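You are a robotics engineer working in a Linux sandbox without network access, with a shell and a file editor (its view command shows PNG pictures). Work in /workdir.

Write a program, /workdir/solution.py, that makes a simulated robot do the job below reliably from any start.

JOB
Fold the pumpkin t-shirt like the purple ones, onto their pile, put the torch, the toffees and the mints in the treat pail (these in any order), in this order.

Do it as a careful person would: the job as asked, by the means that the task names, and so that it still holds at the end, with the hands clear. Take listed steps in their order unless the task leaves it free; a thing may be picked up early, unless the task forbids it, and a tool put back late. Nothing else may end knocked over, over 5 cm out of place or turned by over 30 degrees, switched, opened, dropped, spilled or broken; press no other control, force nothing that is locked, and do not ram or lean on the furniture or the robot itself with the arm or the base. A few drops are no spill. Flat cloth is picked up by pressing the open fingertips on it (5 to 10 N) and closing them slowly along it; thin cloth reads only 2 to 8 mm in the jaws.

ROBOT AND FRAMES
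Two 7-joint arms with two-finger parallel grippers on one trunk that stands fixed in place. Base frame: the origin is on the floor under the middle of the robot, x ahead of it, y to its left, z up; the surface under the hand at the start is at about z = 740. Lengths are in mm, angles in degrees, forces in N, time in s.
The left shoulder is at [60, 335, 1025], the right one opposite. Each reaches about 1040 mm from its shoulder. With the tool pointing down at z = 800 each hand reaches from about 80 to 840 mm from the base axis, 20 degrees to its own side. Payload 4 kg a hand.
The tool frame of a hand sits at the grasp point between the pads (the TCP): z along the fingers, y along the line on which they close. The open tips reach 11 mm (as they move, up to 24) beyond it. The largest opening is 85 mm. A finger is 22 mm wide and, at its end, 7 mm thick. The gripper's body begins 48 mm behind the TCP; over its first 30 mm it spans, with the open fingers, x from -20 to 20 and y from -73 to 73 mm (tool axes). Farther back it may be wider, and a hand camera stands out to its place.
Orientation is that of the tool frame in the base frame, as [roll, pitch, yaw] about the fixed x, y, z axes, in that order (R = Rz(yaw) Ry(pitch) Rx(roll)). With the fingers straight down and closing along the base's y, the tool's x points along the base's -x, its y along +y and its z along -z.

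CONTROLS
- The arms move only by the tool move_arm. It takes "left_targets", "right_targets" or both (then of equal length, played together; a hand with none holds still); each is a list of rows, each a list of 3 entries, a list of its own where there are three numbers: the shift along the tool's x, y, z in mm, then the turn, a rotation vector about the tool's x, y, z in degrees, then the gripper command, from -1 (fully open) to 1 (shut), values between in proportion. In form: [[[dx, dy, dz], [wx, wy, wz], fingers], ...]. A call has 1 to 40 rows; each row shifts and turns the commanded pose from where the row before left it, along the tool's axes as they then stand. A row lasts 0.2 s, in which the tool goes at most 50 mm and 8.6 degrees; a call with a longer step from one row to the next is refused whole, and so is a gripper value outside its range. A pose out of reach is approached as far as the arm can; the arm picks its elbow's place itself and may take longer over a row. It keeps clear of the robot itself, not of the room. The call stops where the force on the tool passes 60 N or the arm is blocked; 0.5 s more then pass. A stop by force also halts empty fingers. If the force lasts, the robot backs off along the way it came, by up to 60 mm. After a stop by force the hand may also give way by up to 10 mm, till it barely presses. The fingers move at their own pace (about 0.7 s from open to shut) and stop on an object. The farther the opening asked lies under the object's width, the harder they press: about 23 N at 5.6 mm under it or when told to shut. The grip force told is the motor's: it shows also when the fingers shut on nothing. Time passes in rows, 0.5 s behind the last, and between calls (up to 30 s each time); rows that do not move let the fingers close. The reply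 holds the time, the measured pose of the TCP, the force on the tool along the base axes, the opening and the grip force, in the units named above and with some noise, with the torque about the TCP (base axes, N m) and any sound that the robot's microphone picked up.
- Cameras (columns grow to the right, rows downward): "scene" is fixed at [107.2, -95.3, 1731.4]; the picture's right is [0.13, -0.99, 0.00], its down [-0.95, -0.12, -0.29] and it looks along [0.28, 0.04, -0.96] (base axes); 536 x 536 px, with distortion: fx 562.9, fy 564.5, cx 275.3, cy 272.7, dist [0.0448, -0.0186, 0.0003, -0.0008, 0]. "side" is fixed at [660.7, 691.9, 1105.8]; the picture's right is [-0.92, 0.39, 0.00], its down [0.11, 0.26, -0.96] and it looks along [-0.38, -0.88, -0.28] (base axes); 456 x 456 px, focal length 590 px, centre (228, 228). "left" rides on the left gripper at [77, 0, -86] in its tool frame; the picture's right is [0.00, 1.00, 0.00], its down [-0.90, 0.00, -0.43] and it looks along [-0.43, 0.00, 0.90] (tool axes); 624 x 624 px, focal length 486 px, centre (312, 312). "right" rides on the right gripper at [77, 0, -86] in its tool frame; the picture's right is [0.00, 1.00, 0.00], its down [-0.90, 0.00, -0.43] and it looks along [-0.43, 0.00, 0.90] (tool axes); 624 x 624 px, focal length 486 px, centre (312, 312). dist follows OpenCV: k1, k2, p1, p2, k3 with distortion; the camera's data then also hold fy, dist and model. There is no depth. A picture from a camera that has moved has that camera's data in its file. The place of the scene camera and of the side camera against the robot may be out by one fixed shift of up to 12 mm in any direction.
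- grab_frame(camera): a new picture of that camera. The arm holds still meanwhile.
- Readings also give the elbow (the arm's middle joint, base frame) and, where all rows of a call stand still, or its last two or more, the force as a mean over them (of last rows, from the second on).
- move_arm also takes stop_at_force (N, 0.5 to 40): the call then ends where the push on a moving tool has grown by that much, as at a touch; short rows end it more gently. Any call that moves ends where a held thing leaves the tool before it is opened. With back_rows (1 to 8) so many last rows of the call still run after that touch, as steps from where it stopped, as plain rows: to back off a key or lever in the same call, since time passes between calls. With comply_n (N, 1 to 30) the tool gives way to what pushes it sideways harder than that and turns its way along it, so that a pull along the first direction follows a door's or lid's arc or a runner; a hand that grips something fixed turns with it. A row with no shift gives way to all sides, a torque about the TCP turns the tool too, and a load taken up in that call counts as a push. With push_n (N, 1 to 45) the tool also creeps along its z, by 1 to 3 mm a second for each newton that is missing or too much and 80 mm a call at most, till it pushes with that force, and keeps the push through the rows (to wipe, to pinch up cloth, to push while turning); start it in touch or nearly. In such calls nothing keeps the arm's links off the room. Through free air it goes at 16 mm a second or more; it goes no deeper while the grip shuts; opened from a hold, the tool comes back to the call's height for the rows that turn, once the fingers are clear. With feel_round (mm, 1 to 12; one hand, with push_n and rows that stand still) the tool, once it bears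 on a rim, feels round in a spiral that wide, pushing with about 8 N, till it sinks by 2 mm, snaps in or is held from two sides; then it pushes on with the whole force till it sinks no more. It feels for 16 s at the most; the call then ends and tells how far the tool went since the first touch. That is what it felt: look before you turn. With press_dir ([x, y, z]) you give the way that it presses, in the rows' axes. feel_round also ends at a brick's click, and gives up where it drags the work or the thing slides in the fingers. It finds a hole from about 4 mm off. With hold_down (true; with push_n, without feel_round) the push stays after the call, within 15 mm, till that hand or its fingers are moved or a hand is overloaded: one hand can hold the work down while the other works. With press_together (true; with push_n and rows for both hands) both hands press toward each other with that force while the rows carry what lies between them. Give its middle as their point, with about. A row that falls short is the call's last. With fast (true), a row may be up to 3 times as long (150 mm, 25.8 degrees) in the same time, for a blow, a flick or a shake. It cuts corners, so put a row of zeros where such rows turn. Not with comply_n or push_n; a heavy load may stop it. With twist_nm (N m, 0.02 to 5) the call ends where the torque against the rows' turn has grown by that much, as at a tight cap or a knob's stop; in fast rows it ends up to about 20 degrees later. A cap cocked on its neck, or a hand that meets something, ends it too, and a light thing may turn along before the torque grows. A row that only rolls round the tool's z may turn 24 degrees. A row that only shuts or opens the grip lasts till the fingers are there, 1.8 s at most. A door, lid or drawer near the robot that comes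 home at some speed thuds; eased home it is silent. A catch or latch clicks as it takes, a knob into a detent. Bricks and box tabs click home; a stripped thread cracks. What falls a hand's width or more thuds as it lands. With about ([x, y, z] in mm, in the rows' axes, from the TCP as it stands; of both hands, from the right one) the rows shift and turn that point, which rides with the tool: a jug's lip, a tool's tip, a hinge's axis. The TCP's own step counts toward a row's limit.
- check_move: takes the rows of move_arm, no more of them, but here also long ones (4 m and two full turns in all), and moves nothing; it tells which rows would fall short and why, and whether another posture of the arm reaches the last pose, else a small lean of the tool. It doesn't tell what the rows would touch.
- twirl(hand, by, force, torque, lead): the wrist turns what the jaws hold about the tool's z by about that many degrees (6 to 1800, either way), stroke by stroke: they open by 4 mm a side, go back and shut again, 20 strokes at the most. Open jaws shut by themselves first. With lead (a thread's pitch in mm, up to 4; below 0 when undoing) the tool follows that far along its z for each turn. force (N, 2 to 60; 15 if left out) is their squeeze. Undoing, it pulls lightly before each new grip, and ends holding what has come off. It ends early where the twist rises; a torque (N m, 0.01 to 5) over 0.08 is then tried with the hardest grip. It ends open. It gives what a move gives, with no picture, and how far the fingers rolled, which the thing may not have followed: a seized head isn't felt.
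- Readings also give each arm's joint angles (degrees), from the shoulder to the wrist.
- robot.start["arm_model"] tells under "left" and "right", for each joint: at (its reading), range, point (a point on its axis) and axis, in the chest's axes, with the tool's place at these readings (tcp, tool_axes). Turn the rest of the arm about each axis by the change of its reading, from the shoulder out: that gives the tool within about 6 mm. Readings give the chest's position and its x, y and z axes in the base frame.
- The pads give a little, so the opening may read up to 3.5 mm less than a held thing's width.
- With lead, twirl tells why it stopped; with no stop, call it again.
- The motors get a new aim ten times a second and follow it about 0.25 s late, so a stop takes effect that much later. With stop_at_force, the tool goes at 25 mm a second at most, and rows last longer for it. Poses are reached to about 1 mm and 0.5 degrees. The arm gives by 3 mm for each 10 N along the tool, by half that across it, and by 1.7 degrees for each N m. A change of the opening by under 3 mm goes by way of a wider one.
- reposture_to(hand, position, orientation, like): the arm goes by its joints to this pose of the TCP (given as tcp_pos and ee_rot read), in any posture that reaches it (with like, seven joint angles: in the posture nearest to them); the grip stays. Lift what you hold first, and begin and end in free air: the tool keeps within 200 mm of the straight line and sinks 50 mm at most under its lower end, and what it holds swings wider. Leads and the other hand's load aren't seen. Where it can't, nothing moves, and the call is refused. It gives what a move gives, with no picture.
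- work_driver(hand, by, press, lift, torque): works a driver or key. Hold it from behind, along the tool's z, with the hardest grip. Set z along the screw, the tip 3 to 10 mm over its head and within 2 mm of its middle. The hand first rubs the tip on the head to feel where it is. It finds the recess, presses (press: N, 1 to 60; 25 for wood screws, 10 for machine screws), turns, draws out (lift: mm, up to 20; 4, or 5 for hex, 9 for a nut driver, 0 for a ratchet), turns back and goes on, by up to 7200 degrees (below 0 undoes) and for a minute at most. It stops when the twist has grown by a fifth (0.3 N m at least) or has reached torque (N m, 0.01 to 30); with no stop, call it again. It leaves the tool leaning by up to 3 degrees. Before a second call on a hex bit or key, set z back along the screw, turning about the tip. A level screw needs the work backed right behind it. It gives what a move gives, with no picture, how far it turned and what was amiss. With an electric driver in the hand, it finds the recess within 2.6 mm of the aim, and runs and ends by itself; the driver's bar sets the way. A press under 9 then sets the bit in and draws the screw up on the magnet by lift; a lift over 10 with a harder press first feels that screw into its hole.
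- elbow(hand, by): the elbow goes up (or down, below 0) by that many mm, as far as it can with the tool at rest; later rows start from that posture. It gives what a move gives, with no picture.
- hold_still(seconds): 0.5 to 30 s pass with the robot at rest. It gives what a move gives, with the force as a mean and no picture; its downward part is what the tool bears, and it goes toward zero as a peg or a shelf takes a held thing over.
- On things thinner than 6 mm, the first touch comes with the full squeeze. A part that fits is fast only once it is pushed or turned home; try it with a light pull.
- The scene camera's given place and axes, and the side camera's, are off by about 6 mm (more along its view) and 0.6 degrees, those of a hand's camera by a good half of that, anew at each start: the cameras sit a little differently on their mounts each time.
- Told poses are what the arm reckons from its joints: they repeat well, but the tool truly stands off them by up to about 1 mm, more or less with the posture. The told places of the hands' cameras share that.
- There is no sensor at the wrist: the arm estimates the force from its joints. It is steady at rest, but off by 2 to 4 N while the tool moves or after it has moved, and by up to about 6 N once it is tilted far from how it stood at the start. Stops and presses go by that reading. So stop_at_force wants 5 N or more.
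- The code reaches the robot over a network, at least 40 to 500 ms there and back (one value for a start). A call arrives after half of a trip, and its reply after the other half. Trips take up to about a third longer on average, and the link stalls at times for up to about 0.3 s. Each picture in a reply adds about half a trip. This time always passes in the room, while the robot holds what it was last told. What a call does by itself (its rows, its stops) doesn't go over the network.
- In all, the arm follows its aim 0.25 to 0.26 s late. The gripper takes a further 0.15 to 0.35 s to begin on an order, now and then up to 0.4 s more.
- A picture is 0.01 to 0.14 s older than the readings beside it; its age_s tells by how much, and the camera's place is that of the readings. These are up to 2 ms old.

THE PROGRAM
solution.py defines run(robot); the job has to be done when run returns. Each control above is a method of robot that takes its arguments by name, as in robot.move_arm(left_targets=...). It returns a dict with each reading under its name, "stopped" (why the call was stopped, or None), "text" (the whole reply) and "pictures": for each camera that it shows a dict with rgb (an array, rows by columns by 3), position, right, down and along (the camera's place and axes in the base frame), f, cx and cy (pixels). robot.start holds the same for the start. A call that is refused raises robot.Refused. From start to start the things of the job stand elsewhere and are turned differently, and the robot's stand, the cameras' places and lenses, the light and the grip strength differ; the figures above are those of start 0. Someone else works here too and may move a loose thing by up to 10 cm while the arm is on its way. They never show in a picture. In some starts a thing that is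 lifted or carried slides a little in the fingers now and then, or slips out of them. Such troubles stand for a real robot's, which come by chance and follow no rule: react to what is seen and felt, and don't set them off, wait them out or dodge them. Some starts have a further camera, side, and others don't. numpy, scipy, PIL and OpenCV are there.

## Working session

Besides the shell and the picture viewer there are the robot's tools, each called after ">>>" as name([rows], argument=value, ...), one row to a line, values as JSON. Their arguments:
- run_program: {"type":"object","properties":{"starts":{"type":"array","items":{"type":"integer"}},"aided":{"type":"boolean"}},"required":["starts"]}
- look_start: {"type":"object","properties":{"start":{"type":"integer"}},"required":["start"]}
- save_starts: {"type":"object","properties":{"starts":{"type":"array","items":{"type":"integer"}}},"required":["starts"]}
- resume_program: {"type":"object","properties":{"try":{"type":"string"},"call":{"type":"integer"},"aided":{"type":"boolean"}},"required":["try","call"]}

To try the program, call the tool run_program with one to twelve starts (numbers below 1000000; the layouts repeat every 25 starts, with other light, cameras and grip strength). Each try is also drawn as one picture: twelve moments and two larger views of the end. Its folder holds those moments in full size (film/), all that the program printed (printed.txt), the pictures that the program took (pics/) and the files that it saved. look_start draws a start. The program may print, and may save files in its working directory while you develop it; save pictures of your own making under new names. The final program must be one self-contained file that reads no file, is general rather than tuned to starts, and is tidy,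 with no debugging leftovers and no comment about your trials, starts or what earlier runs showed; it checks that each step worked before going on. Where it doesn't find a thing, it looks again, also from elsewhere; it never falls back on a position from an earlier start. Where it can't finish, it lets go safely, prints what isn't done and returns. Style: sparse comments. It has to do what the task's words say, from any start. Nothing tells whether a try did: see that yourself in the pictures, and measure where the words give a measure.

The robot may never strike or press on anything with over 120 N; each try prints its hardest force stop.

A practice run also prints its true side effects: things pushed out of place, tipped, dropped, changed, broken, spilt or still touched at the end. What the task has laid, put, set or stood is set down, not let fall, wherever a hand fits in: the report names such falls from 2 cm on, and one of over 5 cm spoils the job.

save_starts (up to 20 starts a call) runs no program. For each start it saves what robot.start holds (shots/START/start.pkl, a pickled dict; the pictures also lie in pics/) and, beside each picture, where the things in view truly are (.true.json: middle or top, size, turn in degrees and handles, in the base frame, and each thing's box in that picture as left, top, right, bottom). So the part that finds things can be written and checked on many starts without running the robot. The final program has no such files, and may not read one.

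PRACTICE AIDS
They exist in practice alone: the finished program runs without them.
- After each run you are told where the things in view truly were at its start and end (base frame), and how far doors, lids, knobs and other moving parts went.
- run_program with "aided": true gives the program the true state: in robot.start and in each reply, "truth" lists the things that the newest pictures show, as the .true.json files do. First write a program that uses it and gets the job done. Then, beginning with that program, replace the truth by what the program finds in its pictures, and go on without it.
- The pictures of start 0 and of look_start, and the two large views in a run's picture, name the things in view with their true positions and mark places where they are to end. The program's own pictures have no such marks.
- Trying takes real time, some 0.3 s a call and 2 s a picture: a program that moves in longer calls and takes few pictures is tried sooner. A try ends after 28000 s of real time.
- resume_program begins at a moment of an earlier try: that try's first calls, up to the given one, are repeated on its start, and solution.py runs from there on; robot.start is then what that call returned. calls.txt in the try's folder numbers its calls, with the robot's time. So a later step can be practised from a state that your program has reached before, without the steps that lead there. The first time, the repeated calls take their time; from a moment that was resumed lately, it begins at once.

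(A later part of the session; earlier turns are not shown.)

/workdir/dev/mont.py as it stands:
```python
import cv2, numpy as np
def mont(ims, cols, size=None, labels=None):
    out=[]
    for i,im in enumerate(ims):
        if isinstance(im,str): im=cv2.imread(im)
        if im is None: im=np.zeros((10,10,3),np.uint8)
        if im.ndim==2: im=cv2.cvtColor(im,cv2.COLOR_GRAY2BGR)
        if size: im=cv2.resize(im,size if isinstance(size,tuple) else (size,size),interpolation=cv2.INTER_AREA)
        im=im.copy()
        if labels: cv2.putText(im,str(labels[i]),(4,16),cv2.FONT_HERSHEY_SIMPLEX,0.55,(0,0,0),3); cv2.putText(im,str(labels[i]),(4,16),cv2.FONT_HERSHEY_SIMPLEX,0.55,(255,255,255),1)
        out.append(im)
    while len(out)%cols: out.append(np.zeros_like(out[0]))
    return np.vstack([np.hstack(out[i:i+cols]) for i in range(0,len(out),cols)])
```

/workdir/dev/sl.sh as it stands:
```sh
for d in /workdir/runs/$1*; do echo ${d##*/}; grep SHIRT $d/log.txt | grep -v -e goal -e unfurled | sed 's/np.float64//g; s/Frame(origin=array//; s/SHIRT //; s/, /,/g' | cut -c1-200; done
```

>>> run_program(starts=[2128,2130,2131,2133,2134,2136,2137,2141,2143,2145,2146,2147], aided=true)

```text
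start 2128: the program ran to its end; ended at 464 s after 223 calls; force stops 0; side effects: none; picture: runs/030_start2128/film.png
truly, at the start (base frame, mm): pumpkin t-shirt middle [605.0, 165.0, 775.0], its own corners (two of the hem, then the upper outer ends) [[561.0, 153.0, 743.0], [602.0, 152.0, 741.0], [661.0, 100.0, 741.0], [571.0, 264.0, 741.0]], the middle of its top edge [656.0, 187.0, 746.0], 21% lying open; torch middle [495.0, 284.0, 782.0], turned 105.0 degrees; treat pail top [700.0, 426.0, 744.0], turned -107.0 degrees; toffees middle [436.0, 688.0, 755.0], turned 118.0 degrees; mints middle [516.0, 381.0, 752.0], turned -92.0 degrees; folded t-shirt middle [555.0, -235.0, 771.0], turned -89.0 degrees; folded t-shirt middle [565.0, -231.0, 750.0], turned -91.0 degrees
truly, at the end (base frame, mm): pumpkin t-shirt middle [552.0, -236.0, 796.0], its own corners (two of the hem, then the upper outer ends) [[643.0, -229.0, 793.0], [636.0, -270.0, 795.0], [568.0, -193.0, 803.0], [553.0, -197.0, 790.0]], the middle of its top edge [665.0, -233.0, 793.0], 25% lying open; torch middle [662.0, 437.0, 786.0], turned 95.0 degrees; treat pail top [699.0, 432.0, 744.0], turned -110.0 degrees; toffees middle [702.0, 462.0, 759.0], turned 158.0 degrees; mints middle [710.0, 408.0, 756.0], turned 114.0 degrees

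start 2130: the program ran to its end; ended at 580 s after 277 calls; force stops 0; side effects: none; picture: runs/030_start2130/film.png
truly, at the start (base frame, mm): pumpkin t-shirt middle [728.0, -419.0, 775.0], its own corners (two of the hem, then the upper outer ends) [[684.0, -433.0, 743.0], [725.0, -432.0, 741.0], [787.0, -481.0, 741.0], [689.0, -322.0, 741.0]], the middle of its top edge [778.0, -395.0, 746.0], 21% lying open; torch middle [489.0, -286.0, 782.0], turned -123.0 degrees; treat pail top [694.0, -152.0, 744.0], turned -92.0 degrees; toffees middle [541.0, 82.0, 755.0], turned -176.0 degrees; mints middle [504.0, -146.0, 752.0], turned 150.0 degrees
truly, at the end (base frame, mm): pumpkin t-shirt middle [637.0, -829.0, 795.0], its own corners (two of the hem, then the upper outer ends) [[729.0, -812.0, 786.0], [719.0, -885.0, 796.0], [667.0, -797.0, 793.0], [588.0, -737.0, 796.0]], the middle of its top edge [757.0, -840.0, 783.0], 27% lying open; torch middle [651.0, -148.0, 786.0], turned -151.0 degrees; toffees middle [687.0, -117.0, 759.0], turned 119.0 degrees; mints middle [703.0, -169.0, 756.0], turned 122.0 degrees

start 2131: the program ran to its end; ended at 353 s after 178 calls; force stops 0; side effects: none; picture: runs/030_start2131/film.png
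truly, at the start (base frame, mm): pumpkin t-shirt middle [561.0, 68.0, 775.0], its own corners (two of the hem, then the upper outer ends) [[521.0, 46.0, 743.0], [561.0, 54.0, 741.0], [630.0, 17.0, 741.0], [505.0, 155.0, 741.0]], the middle of its top edge [605.0, 101.0, 747.0], 21% lying open; torch middle [564.0, 580.0, 782.0], turned 26.0 degrees; treat pail top [722.0, 448.0, 744.0], turned -107.0 degrees; toffees middle [520.0, 297.0, 755.0], turned -96.0 degrees; mints middle [474.0, 512.0, 752.0], turned -8.0 degrees
truly, at the end (base frame, mm): pumpkin t-shirt middle [545.0, -328.0, 797.0], its own corners (two of the hem, then the upper outer ends) [[644.0, -301.0, 795.0], [632.0, -386.0, 800.0], [580.0, -296.0, 798.0], [518.0, -259.0, 797.0]], the middle of its top edge [651.0, -318.0, 790.0], 24% lying open; torch middle [686.0, 451.0, 786.0], turned 15.0 degrees; treat pail top [722.0, 448.0, 744.0], turned -107.0 degrees; toffees middle [725.0, 476.0, 759.0], turned -21.0 degrees; mints middle [734.0, 424.0, 756.0], turned -65.0 degrees

start 2133: the program ran to its end; ended at 469 s after 216 calls; force stops 0; side effects: none; picture: runs/030_start2133/film.png
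truly, at the start (base frame, mm): pumpkin t-shirt middle [503.0, -121.0, 775.0], its own corners (two of the hem, then the upper outer ends) [[464.0, -145.0, 743.0], [504.0, -135.0, 741.0], [574.0, -169.0, 741.0], [444.0, -36.0, 741.0]], the middle of its top edge [547.0, -87.0, 747.0], 21% lying open; torch middle [258.0, 202.0, 782.0], turned 54.0 degrees; treat pail top [575.0, 238.0, 744.0], turned -56.0 degrees; toffees middle [423.0, 314.0, 755.0], turned 164.0 degrees; mints middle [354.0, 158.0, 752.0], turned -36.0 degrees; treat pail middle [575.0, 238.0, 790.0], turned -56.0 degrees
truly, at the end (base frame, mm): pumpkin t-shirt middle [446.0, -438.0, 797.0], its own corners (two of the hem, then the upper outer ends) [[535.0, -390.0, 793.0], [528.0, -477.0, 790.0], [450.0, -419.0, 801.0], [417.0, -398.0, 793.0]], the middle of its top edge [559.0, -442.0, 783.0], 24% lying open; torch middle [543.0, 258.0, 786.0], turned 38.0 degrees; treat pail top [575.0, 242.0, 744.0], turned -54.0 degrees; toffees middle [586.0, 267.0, 759.0], turned -159.0 degrees; mints middle [576.0, 214.0, 756.0], turned -85.0 degrees

start 2134: the program ran to its end; ended at 629 s after 310 calls; force stops 0; side effects: none; picture: runs/030_start2134/film.png
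truly, at the start (base frame, mm): pumpkin t-shirt middle [607.0, -246.0, 775.0], its own corners (two of the hem, then the upper outer ends) [[562.0, -259.0, 743.0], [604.0, -259.0, 741.0], [664.0, -309.0, 741.0], [570.0, -148.0, 741.0]], the middle of its top edge [657.0, -223.0, 746.0], 20% lying open; torch middle [439.0, 146.0, 782.0], turned -3.0 degrees; treat pail top [689.0, 166.0, 744.0], turned -126.0 degrees; toffees middle [471.0, 284.0, 755.0], turned 118.0 degrees; mints middle [474.0, -47.0, 752.0], turned -127.0 degrees; treat pail middle [689.0, 166.0, 790.0], turned -126.0 degrees
truly, at the end (base frame, mm): pumpkin t-shirt middle [593.0, -591.0, 796.0], its own corners (two of the hem, then the upper outer ends) [[680.0, -597.0, 794.0], [673.0, -646.0, 798.0], [602.0, -577.0, 794.0], [582.0, -667.0, 797.0]], the middle of its top edge [710.0, -574.0, 783.0], 24% lying open; torch middle [657.0, 186.0, 786.0], turned -31.0 degrees; treat pail top [688.0, 170.0, 744.0], turned -126.0 degrees; toffees middle [703.0, 195.0, 759.0], turned -175.0 degrees; mints middle [687.0, 142.0, 756.0], turned -90.0 degrees

start 2136: the program ran to its end; ended at 466 s after 236 calls; force stops 0; side effects: none; picture: runs/030_start2136/film.png
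truly, at the start (base frame, mm): pumpkin t-shirt middle [474.0, -386.0, 775.0], its own corners (two of the hem, then the upper outer ends) [[428.0, -389.0, 743.0], [469.0, -398.0, 741.0], [516.0, -461.0, 741.0], [460.0, -283.0, 741.0]], the middle of its top edge [528.0, -375.0, 747.0], 21% lying open; torch middle [362.0, 15.0, 782.0], turned -15.0 degrees; treat pail top [441.0, -157.0, 744.0], turned 89.0 degrees; toffees middle [521.0, -9.0, 755.0], turned 25.0 degrees; mints middle [280.0, -99.0, 752.0], turned 177.0 degrees; treat pail middle [441.0, -157.0, 790.0], turned 89.0 degrees; folded t-shirt middle [455.0, -735.0, 771.0], turned -89.0 degrees; folded t-shirt middle [465.0, -730.0, 750.0], turned -91.0 degrees
truly, at the end (base frame, mm): pumpkin t-shirt middle [447.0, -733.0, 796.0], its own corners (two of the hem, then the upper outer ends) [[541.0, -678.0, 794.0], [515.0, -805.0, 793.0], [435.0, -735.0, 786.0], [457.0, -661.0, 792.0]], the middle of its top edge [559.0, -736.0, 783.0], 27% lying open; torch middle [422.0, -121.0, 786.0], turned -53.0 degrees; treat pail top [443.0, -153.0, 744.0], turned 95.0 degrees; toffees middle [468.0, -140.0, 759.0], turned 61.0 degrees; mints middle [428.0, -176.0, 756.0], turned 48.0 degrees; folded t-shirt middle [456.0, -739.0, 771.0], turned -88.0 degrees; folded t-shirt middle [465.0, -731.0, 750.0], turned -91.0 degrees

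start 2137: the program ran to its end; ended at 410 s after 207 calls; force stops 0; side effects: none; picture: runs/030_start2137/film.png
truly, at the start (base frame, mm): pumpkin t-shirt middle [525.0, -101.0, 775.0], its own corners (two of the hem, then the upper outer ends) [[481.0, -90.0, 743.0], [516.0, -111.0, 741.0], [543.0, -185.0, 741.0], [543.0, 2.0, 741.0]], the middle of its top edge [580.0, -106.0, 746.0], 20% lying open; torch middle [456.0, 258.0, 782.0], turned -146.0 degrees; treat pail top [632.0, 262.0, 744.0], turned -90.0 degrees; toffees middle [478.0, 109.0, 755.0], turned -47.0 degrees; mints middle [333.0, 272.0, 752.0], turned 173.0 degrees; treat pail middle [632.0, 262.0, 790.0], turned -90.0 degrees
truly, at the end (base frame, mm): pumpkin t-shirt middle [492.0, -531.0, 796.0], its own corners (two of the hem, then the upper outer ends) [[579.0, -531.0, 785.0], [562.0, -594.0, 799.0], [497.0, -529.0, 805.0], [473.0, -439.0, 790.0]], the middle of its top edge [604.0, -535.0, 783.0], 25% lying open; torch middle [598.0, 277.0, 786.0], turned -138.0 degrees; treat pail top [632.0, 263.0, 744.0], turned -90.0 degrees; toffees middle [641.0, 292.0, 759.0], turned 5.0 degrees; mints middle [635.0, 236.0, 756.0], turned 98.0 degrees; folded t-shirt middle [505.0, -535.0, 771.0], turned -89.0 degrees

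start 2141: the program ran to its end; ended at 430 s after 216 calls; force stops 0; side effects: none; picture: runs/030_start2141/film.png
truly, at the start (base frame, mm): pumpkin t-shirt middle [609.0, 61.0, 775.0], its own corners (two of the hem, then the upper outer ends) [[563.0, 64.0, 743.0], [602.0, 50.0, 741.0], [640.0, -18.0, 741.0], [609.0, 166.0, 741.0]], the middle of its top edge [664.0, 65.0, 746.0], 21% lying open; torch middle [466.0, 293.0, 782.0], turned 150.0 degrees; treat pail top [679.0, 364.0, 744.0], turned -68.0 degrees; toffees middle [471.0, 569.0, 755.0], turned -51.0 degrees; mints middle [422.0, 399.0, 752.0], turned -5.0 degrees
truly, at the end (base frame, mm): pumpkin t-shirt middle [594.0, -282.0, 795.0], its own corners (two of the hem, then the upper outer ends) [[670.0, -284.0, 792.0], [672.0, -317.0, 785.0], [585.0, -280.0, 786.0], [573.0, -256.0, 792.0]], the middle of its top edge [704.0, -292.0, 783.0], 27% lying open; torch middle [645.0, 377.0, 786.0], turned 123.0 degrees; treat pail top [680.0, 368.0, 744.0], turned -69.0 degrees; toffees middle [686.0, 399.0, 759.0], turned -19.0 degrees; mints middle [690.0, 344.0, 756.0], turned -72.0 degrees

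start 2143: the program ran to its end; ended at 503 s after 238 calls; force stops 0; side effects: none; picture: runs/030_start2143/film.png
truly, at the start (base frame, mm): pumpkin t-shirt middle [681.0, -328.0, 775.0], its own corners (two of the hem, then the upper outer ends) [[639.0, -348.0, 743.0], [680.0, -341.0, 741.0], [748.0, -381.0, 741.0], [629.0, -238.0, 741.0]], the middle of its top edge [727.0, -297.0, 747.0], 21% lying open; torch middle [575.0, -60.0, 782.0], turned -26.0 degrees; treat pail top [721.0, 33.0, 744.0], turned -126.0 degrees; toffees middle [670.0, 298.0, 755.0], turned 96.0 degrees; mints middle [554.0, 16.0, 752.0], turned 162.0 degrees
truly, at the end (base frame, mm): pumpkin t-shirt middle [650.0, -628.0, 795.0], its own corners (two of the hem, then the upper outer ends) [[727.0, -637.0, 788.0], [725.0, -660.0, 788.0], [689.0, -620.0, 791.0], [621.0, -536.0, 798.0]], the middle of its top edge [768.0, -629.0, 783.0], 25% lying open; torch middle [674.0, 66.0, 786.0], turned -48.0 degrees; treat pail top [702.0, 46.0, 744.0], turned -125.0 degrees; toffees middle [721.0, 68.0, 759.0], turned -156.0 degrees; mints middle [699.0, 19.0, 756.0], turned 81.0 degrees

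start 2145: the program ran to its end; ended at 411 s after 191 calls; force stops 0; side effects: none; picture: runs/030_start2145/film.png
truly, at the start (base frame, mm): pumpkin t-shirt middle [486.0, -110.0, 775.0], its own corners (two of the hem, then the upper outer ends) [[442.0, -121.0, 743.0], [483.0, -123.0, 741.0], [541.0, -176.0, 741.0], [454.0, -11.0, 741.0]], the middle of its top edge [537.0, -89.0, 746.0], 20% lying open; torch middle [511.0, 321.0, 782.0], turned 6.0 degrees; treat pail top [701.0, 324.0, 744.0], turned -126.0 degrees; toffees middle [376.0, 207.0, 755.0], turned -98.0 degrees; mints middle [481.0, 400.0, 752.0], turned 78.0 degrees; treat pail middle [701.0, 324.0, 790.0], turned -126.0 degrees
truly, at the end (base frame, mm): pumpkin t-shirt middle [495.0, -438.0, 796.0], its own corners (two of the hem, then the upper outer ends) [[575.0, -434.0, 791.0], [560.0, -468.0, 790.0], [519.0, -438.0, 792.0], [514.0, -473.0, 795.0]], the middle of its top edge [608.0, -447.0, 783.0], 26% lying open; torch middle [665.0, 330.0, 786.0], turned -3.0 degrees; treat pail top [701.0, 322.0, 744.0], turned -126.0 degrees; toffees middle [708.0, 350.0, 759.0], turned -22.0 degrees; mints middle [707.0, 296.0, 756.0], turned 104.0 degrees

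start 2146: the program ran to its end; ended at 437 s after 220 calls; force stops 0; side effects: none; picture: runs/030_start2146/film.png
truly, at the start (base frame, mm): pumpkin t-shirt middle [745.0, -250.0, 775.0], its own corners (two of the hem, then the upper outer ends) [[705.0, -273.0, 743.0], [745.0, -264.0, 741.0], [814.0, -300.0, 741.0], [689.0, -163.0, 741.0]], the middle of its top edge [789.0, -217.0, 746.0], 21% lying open; torch middle [633.0, 242.0, 782.0], turned 92.0 degrees; treat pail top [676.0, 71.0, 744.0], turned 10.0 degrees; toffees middle [480.0, -45.0, 755.0], turned 141.0 degrees; mints middle [506.0, 105.0, 752.0], turned -98.0 degrees; treat pail middle [676.0, 71.0, 790.0], turned 10.0 degrees
truly, at the end (base frame, mm): pumpkin t-shirt middle [648.0, -610.0, 795.0], its own corners (two of the hem, then the upper outer ends) [[716.0, -602.0, 787.0], [709.0, -681.0, 794.0], [666.0, -595.0, 799.0], [630.0, -530.0, 787.0]], the middle of its top edge [734.0, -593.0, 798.0], 26% lying open; torch middle [647.0, 96.0, 786.0], turned 82.0 degrees; treat pail top [675.0, 74.0, 744.0], turned 15.0 degrees; toffees middle [693.0, 95.0, 759.0], turned -155.0 degrees; mints middle [672.0, 46.0, 756.0], turned -98.0 degrees

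start 2147: the program ran to its end; ended at 463 s after 245 calls; force stops 0; side effects: none; picture: runs/030_start2147/film.png
truly, at the start (base frame, mm): pumpkin t-shirt middle [549.0, -196.0, 775.0], its own corners (two of the hem, then the upper outer ends) [[503.0, -195.0, 743.0], [543.0, -207.0, 741.0], [584.0, -274.0, 741.0], [545.0, -92.0, 741.0]], the middle of its top edge [604.0, -190.0, 747.0], 21% lying open; torch middle [510.0, -10.0, 782.0], turned -98.0 degrees; treat pail top [716.0, 82.0, 744.0], turned -127.0 degrees; toffees middle [421.0, -10.0, 755.0], turned 64.0 degrees; mints middle [502.0, 222.0, 752.0], turned 10.0 degrees; treat pail middle [716.0, 82.0, 790.0], turned -127.0 degrees
truly, at the end (base frame, mm): pumpkin t-shirt middle [545.0, -634.0, 795.0], its own corners (two of the hem, then the upper outer ends) [[634.0, -617.0, 794.0], [641.0, -662.0, 800.0], [556.0, -582.0, 803.0], [543.0, -566.0, 791.0]], the middle of its top edge [657.0, -643.0, 788.0], 25% lying open; torch middle [686.0, 109.0, 786.0], turned -122.0 degrees; treat pail top [714.0, 86.0, 744.0], turned -128.0 degrees; toffees middle [732.0, 111.0, 759.0], turned 45.0 degrees; mints middle [711.0, 58.0, 756.0], turned -96.0 degrees; folded t-shirt middle [555.0, -639.0, 771.0], turned -88.0 degrees
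```

```bash
cd /workdir; sh dev/sl.sh 030 | grep -v -E "^u[0-9][0-9]" | cut -c1-150; python3 dev/cl.py 030 330 all "(-2,-1)" 3
```

```text
030_start2128
u8.7 A140 [362. 160.] a-0.2 L-1..448 W200,-235 [[119,158,183,146,154,158],[-143,-211,-215,-162,-163,-162]]
u5.1 A144 [357. 149.] a2.2 L-1..447 W199,-244 [[144,196,175,156,154,155],[-145,-239,-218,-161,-162,-164]]
one [80. 84.] [357. 149.] a2.2 L3..454 W199,-91 [[133,197,176,153,150,147],[-78,-82,-86,-88,-89,-90]]
sides [357. 149.] a2.2 L9..460 W85,-85 [[72,83,84,85,85,80],[-75,-79,-84,-84,-84,-82]]
packet [702. 157.] a2.4 213x184 f0.91 purple 0 None
packet [552. 149.] a-5.3 208x181 f0.91 purple 0 None
both True ([544. , 60.7]),angle=-95.31454467773438) 6.1
packet [13. -3.] a-2.1 224x185 f0.89 purple 483 -76.0
neat True ([ 551.1,-235.5]),angle=(2.05456804639401))
030_start2130
u9.3 A139 [ 460. -154.] a0.3 L-3..450 W205,-212 [[147,203,179,156,154,151],[-151,-209,-181,-158,-157,-155]]
one [73. 77.] [ 460. -154.] a0.3 L-1..451 W203,-98 [[140,202,177,152,148,145],[-82,-87,-92,-95,-97,-91]]
sides [ 460. -154.] a0.3 L4..455 W74,-96 [[56,64,66,70,72,74],[-83,-88,-94,-96,-94,-83]]
packet [ 810. -155.] a5.5 227x187 f0.86 purple 0 None
packet [ 660. -153.] a-1.3 222x184 f0.88 purple 0 None
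both True ([ 657.7,-242. ]),angle=-91.33222198486328) 6.9
packet [1. 2.] a-0.5 219x198 f0.89 purple 173 -98.0
neat True ([ 654.2,-832.6]),angle=(0.4903320581768469))
030_start2131
u4.3 A145 [347.  54.] a1.0 L-1..446 W198,-250 [[156,194,170,156,154,151],[-150,-245,-223,-165,-166,-165]]
one [78. 77.] [347.  54.] a1.0 L4..451 W197,-95 [[146,194,171,154,150,147],[-86,-90,-90,-95,-93,-90]]
sides [347.  54.] a1.0 L2..454 W79,-92 [[66,71,72,73,75,78],[-85,-88,-88,-92,-87,-82]]
sides [347.  54.] a1.0 L-5..439 W84,-90 [[69,73,74,77,80,83],[-89,-88,-87,-88,-83,-76]]
packet [672.  52.] a1.8 207x173 f0.88 purple 0 None
packet [557.  53.] a0.0 207x169 f0.90 purple 0 None
both True ([556.7,-25.8]),angle=-90.0) 7.6
packet [8. 6.] a2.5 217x183 f0.86 purple 821 -85.0
neat True ([ 550.4,-335.6]),angle=(2.7557752021073725))
030_start2133
u6.8 A142 [358. -10.] a2.0 L-2..447 W215,-230 [[144,197,202,156,154,154],[-137,-200,-218,-158,-161,-162]]
one [77. 79.] [358. -10.] a2.0 L1..454 W216,-94 [[140,197,204,155,153,153],[-84,-88,-88,-92,-92,-93]]
sides [358. -10.] a2.0 L5..457 W76,-89 [[63,66,67,70,71,75],[-83,-87,-87,-89,-88,-85]]
packet [713.   1.] a4.3 229x175 f0.89 purple 0 None
packet [448.   4.] a2.2 227x173 f0.89 purple 0 None
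both True ([451. ,-80.6]),angle=-87.82525515556335) 5.5
packet [ 9. -0.] a-2.9 224x181 f0.90 purple 46 55.0
neat True ([ 451.3,-432.8]),angle=(2.9484619292354353))
030_start2134
one [73. 74.] [412.  -9.] a2.1 L1..450 W194,-99 [[142,191,167,147,145,144],[-81,-88,-95,-98,-99,-96]]
sides [412.  -9.] a2.1 L-1..454 W65,-95 [[46,54,57,59,61,62],[-85,-91,-94,-95,-93,-88]]
packet [760. -11.] a3.2 229x177 f0.85 purple 0 None
packet [604. -12.] a-1.1 225x175 f0.84 purple 0 None
both True ([602.6,-95.5]),angle=-91.12329864501953) 7.2
packet [ 8. -3.] a-0.3 224x177 f0.84 purple 901 -81.0
neat True ([ 602.3,-584.4]),angle=(0.3170504078310188))
030_start2136
u5.4 A143 [354. -72.] a2.2 L-0..447 W240,-210 [[144,222,220,156,152,148],[-140,-181,-207,-160,-162,-164]]
one [77. 84.] [354. -72.] a2.2 L3..455 W238,-94 [[125,211,224,150,143,136],[-77,-84,-84,-86,-88,-93]]
sides [354. -72.] a2.2 L6..458 W86,-86 [[85,85,83,83,81,78],[-76,-83,-83,-84,-84,-86]]
packet [703. -59.] a0.0 231x187 f0.90 purple 0 None
packet [455. -63.] a-0.6 227x185 f0.90 purple 0 None
both True ([ 453.7,-152.7]),angle=-90.62959289550781) 5.2
packet [ 7. -2.] a-2.1 225x192 f0.89 purple 0 0
neat True ([ 454.1,-731.7]),angle=(2.4895162825793022))
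030_start2137
u2.1 A146 [ 345. -107.] a2.0 L-2..452 W239,-228 [[147,233,220,155,152,152],[-140,-197,-210,-159,-160,-166]]
one [76. 81.] [ 345. -107.] a2.0 L4..456 W237,-95 [[135,224,223,152,147,144],[-84,-87,-88,-90,-91,-94]]
sides [ 345. -107.] a2.0 L11..460 W79,-90 [[67,79,76,76,74,73],[-81,-86,-88,-90,-90,-86]]
packet [701. -97.] a1.7 231x181 f0.86 purple 0 None
packet [497. -97.] a0.0 225x180 f0.87 purple 0 None
both True ([ 496.9,-185.1]),angle=-90.0) 6.4
packet [4. 5.] a-0.6 223x184 f0.89 purple 137 -82.0
neat True ([ 498.3,-532.2]),angle=(0.570215093770571))
030_start2141
u3.1 A146 [402. 125.] a-2.6 L-0..447 W231,-244 [[141,227,207,153,157,157],[-146,-243,-218,-160,-160,-160]]
one [79. 77.] [402. 125.] a-2.6 L4..452 W234,-92 [[127,221,212,153,152,146],[-84,-90,-90,-91,-91,-91]]
sides [402. 125.] a-2.6 L5..455 W85,-90 [[76,82,80,82,85,79],[-85,-90,-88,-89,-88,-83]]
packet [751. 107.] a-2.8 228x191 f0.91 purple 0 None
packet [600. 103.] a-1.2 225x191 f0.91 purple 0 None
both True ([597.8,  9.6]),angle=-91.2060546875) 4.8
packet [5. 1.] a-3.2 222x198 f0.89 purple 0 0
neat True ([ 601.2,-285.2]),angle=(0.31120578383502107))
030_start2143
u6.3 A143 [457.  -4.] a-0.3 L-1..448 W198,-239 [[149,193,169,154,155,154],[-145,-234,-217,-159,-160,-164]]
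one [78. 79.] [457.  -4.] a-0.3 L2..453 W197,-93 [[137,195,169,151,150,146],[-84,-88,-90,-91,-90,-92]]
sides [457.  -4.] a-0.3 L3..457 W76,-89 [[71,74,73,75,75,75],[-84,-87,-89,-89,-87,-86]]
packet [811. -12.] a1.5 233x180 f0.88 purple 0 None
packet [652. -12.] a0.0 231x179 f0.88 purple 0 None
both True ([652.,-99.]),angle=-90.0) 4.8
packet [10.  4.] a-2.0 228x188 f0.87 purple 80 -81.0
neat True ([ 650.3,-634.9]),angle=(-0.09467019598930904))
030_start2145
u7.8 A142 [352. -43.] a-1.5 L-2..447 W196,-244 [[125,152,196,156,156,153],[-148,-227,-222,-163,-165,-165]]
u0.0 A148 [350. -50.] a0.5 L-1..448 W243,-244 [[149,228,218,158,156,153],[-156,-241,-217,-160,-162,-164]]
one [78. 80.] [350. -50.] a0.5 L5..455 W241,-93 [[137,221,219,155,152,145],[-79,-85,-88,-89,-91,-92]]
sides [350. -50.] a0.5 L8..461 W82,-86 [[76,81,79,82,82,78],[-75,-82,-86,-86,-86,-84]]
packet [715. -51.] a-1.7 234x182 f0.91 purple 0 None
packet [508. -53.] a0.0 233x178 f0.91 purple 0 None
both True ([ 507.8,-140.4]),angle=-90.0) 6.8
packet [ 5. -3.] a-2.8 228x183 f0.90 purple 273 83.0
neat True ([ 504.1,-436.2]),angle=(-0.21306594310870253))
030_start2146
u5.3 A144 [460. -13.] a1.8 L-2..447 W199,-248 [[153,193,167,152,153,158],[-153,-246,-223,-165,-164,-165]]
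one [73. 79.] [460. -13.] a1.8 L3..454 W200,-100 [[143,195,168,150,148,147],[-82,-87,-91,-97,-98,-99]]
sides [460. -13.] a1.8 L4..454 W77,-97 [[70,75,76,76,72,70],[-81,-86,-92,-97,-96,-95]]
packet [816. -20.] a1.0 232x181 f0.87 purple 0 None
packet [652. -21.] a0.0 230x181 f0.86 purple 0 None
both True ([ 652.2,-107.3]),angle=-90.0) 2.0
packet [9. 9.] a-6.2 230x191 f0.85 purple 1905 -84.0
neat True ([ 647.9,-635.6]),angle=(-0.3282428702084559))
030_start2147
u5.6 A143 [346.  -0.] a-1.8 L-1..448 W202,-243 [[148,197,171,154,153,152],[-141,-235,-215,-159,-160,-163]]
one [85. 88.] [346.  -0.] a-1.8 L6..461 W200,-87 [[128,199,172,150,147,143],[-77,-80,-81,-84,-85,-85]]
sides [346.  -0.] a-1.8 L13..462 W94,-82 [[85,92,92,93,92,84],[-73,-78,-79,-81,-80,-78]]
packet [700.  -5.] a-2.6 221x186 f0.92 purple 0 None
packet [552.  -9.] a-1.2 217x182 f0.92 purple 0 None
both True ([549.9,-97.9]),angle=-91.2060546875) 6.4
packet [ 7. -0.] a-0.5 216x185 f0.92 purple 0 0
neat True ([ 551.8,-634.3]),angle=(2.3890513440154564))
```

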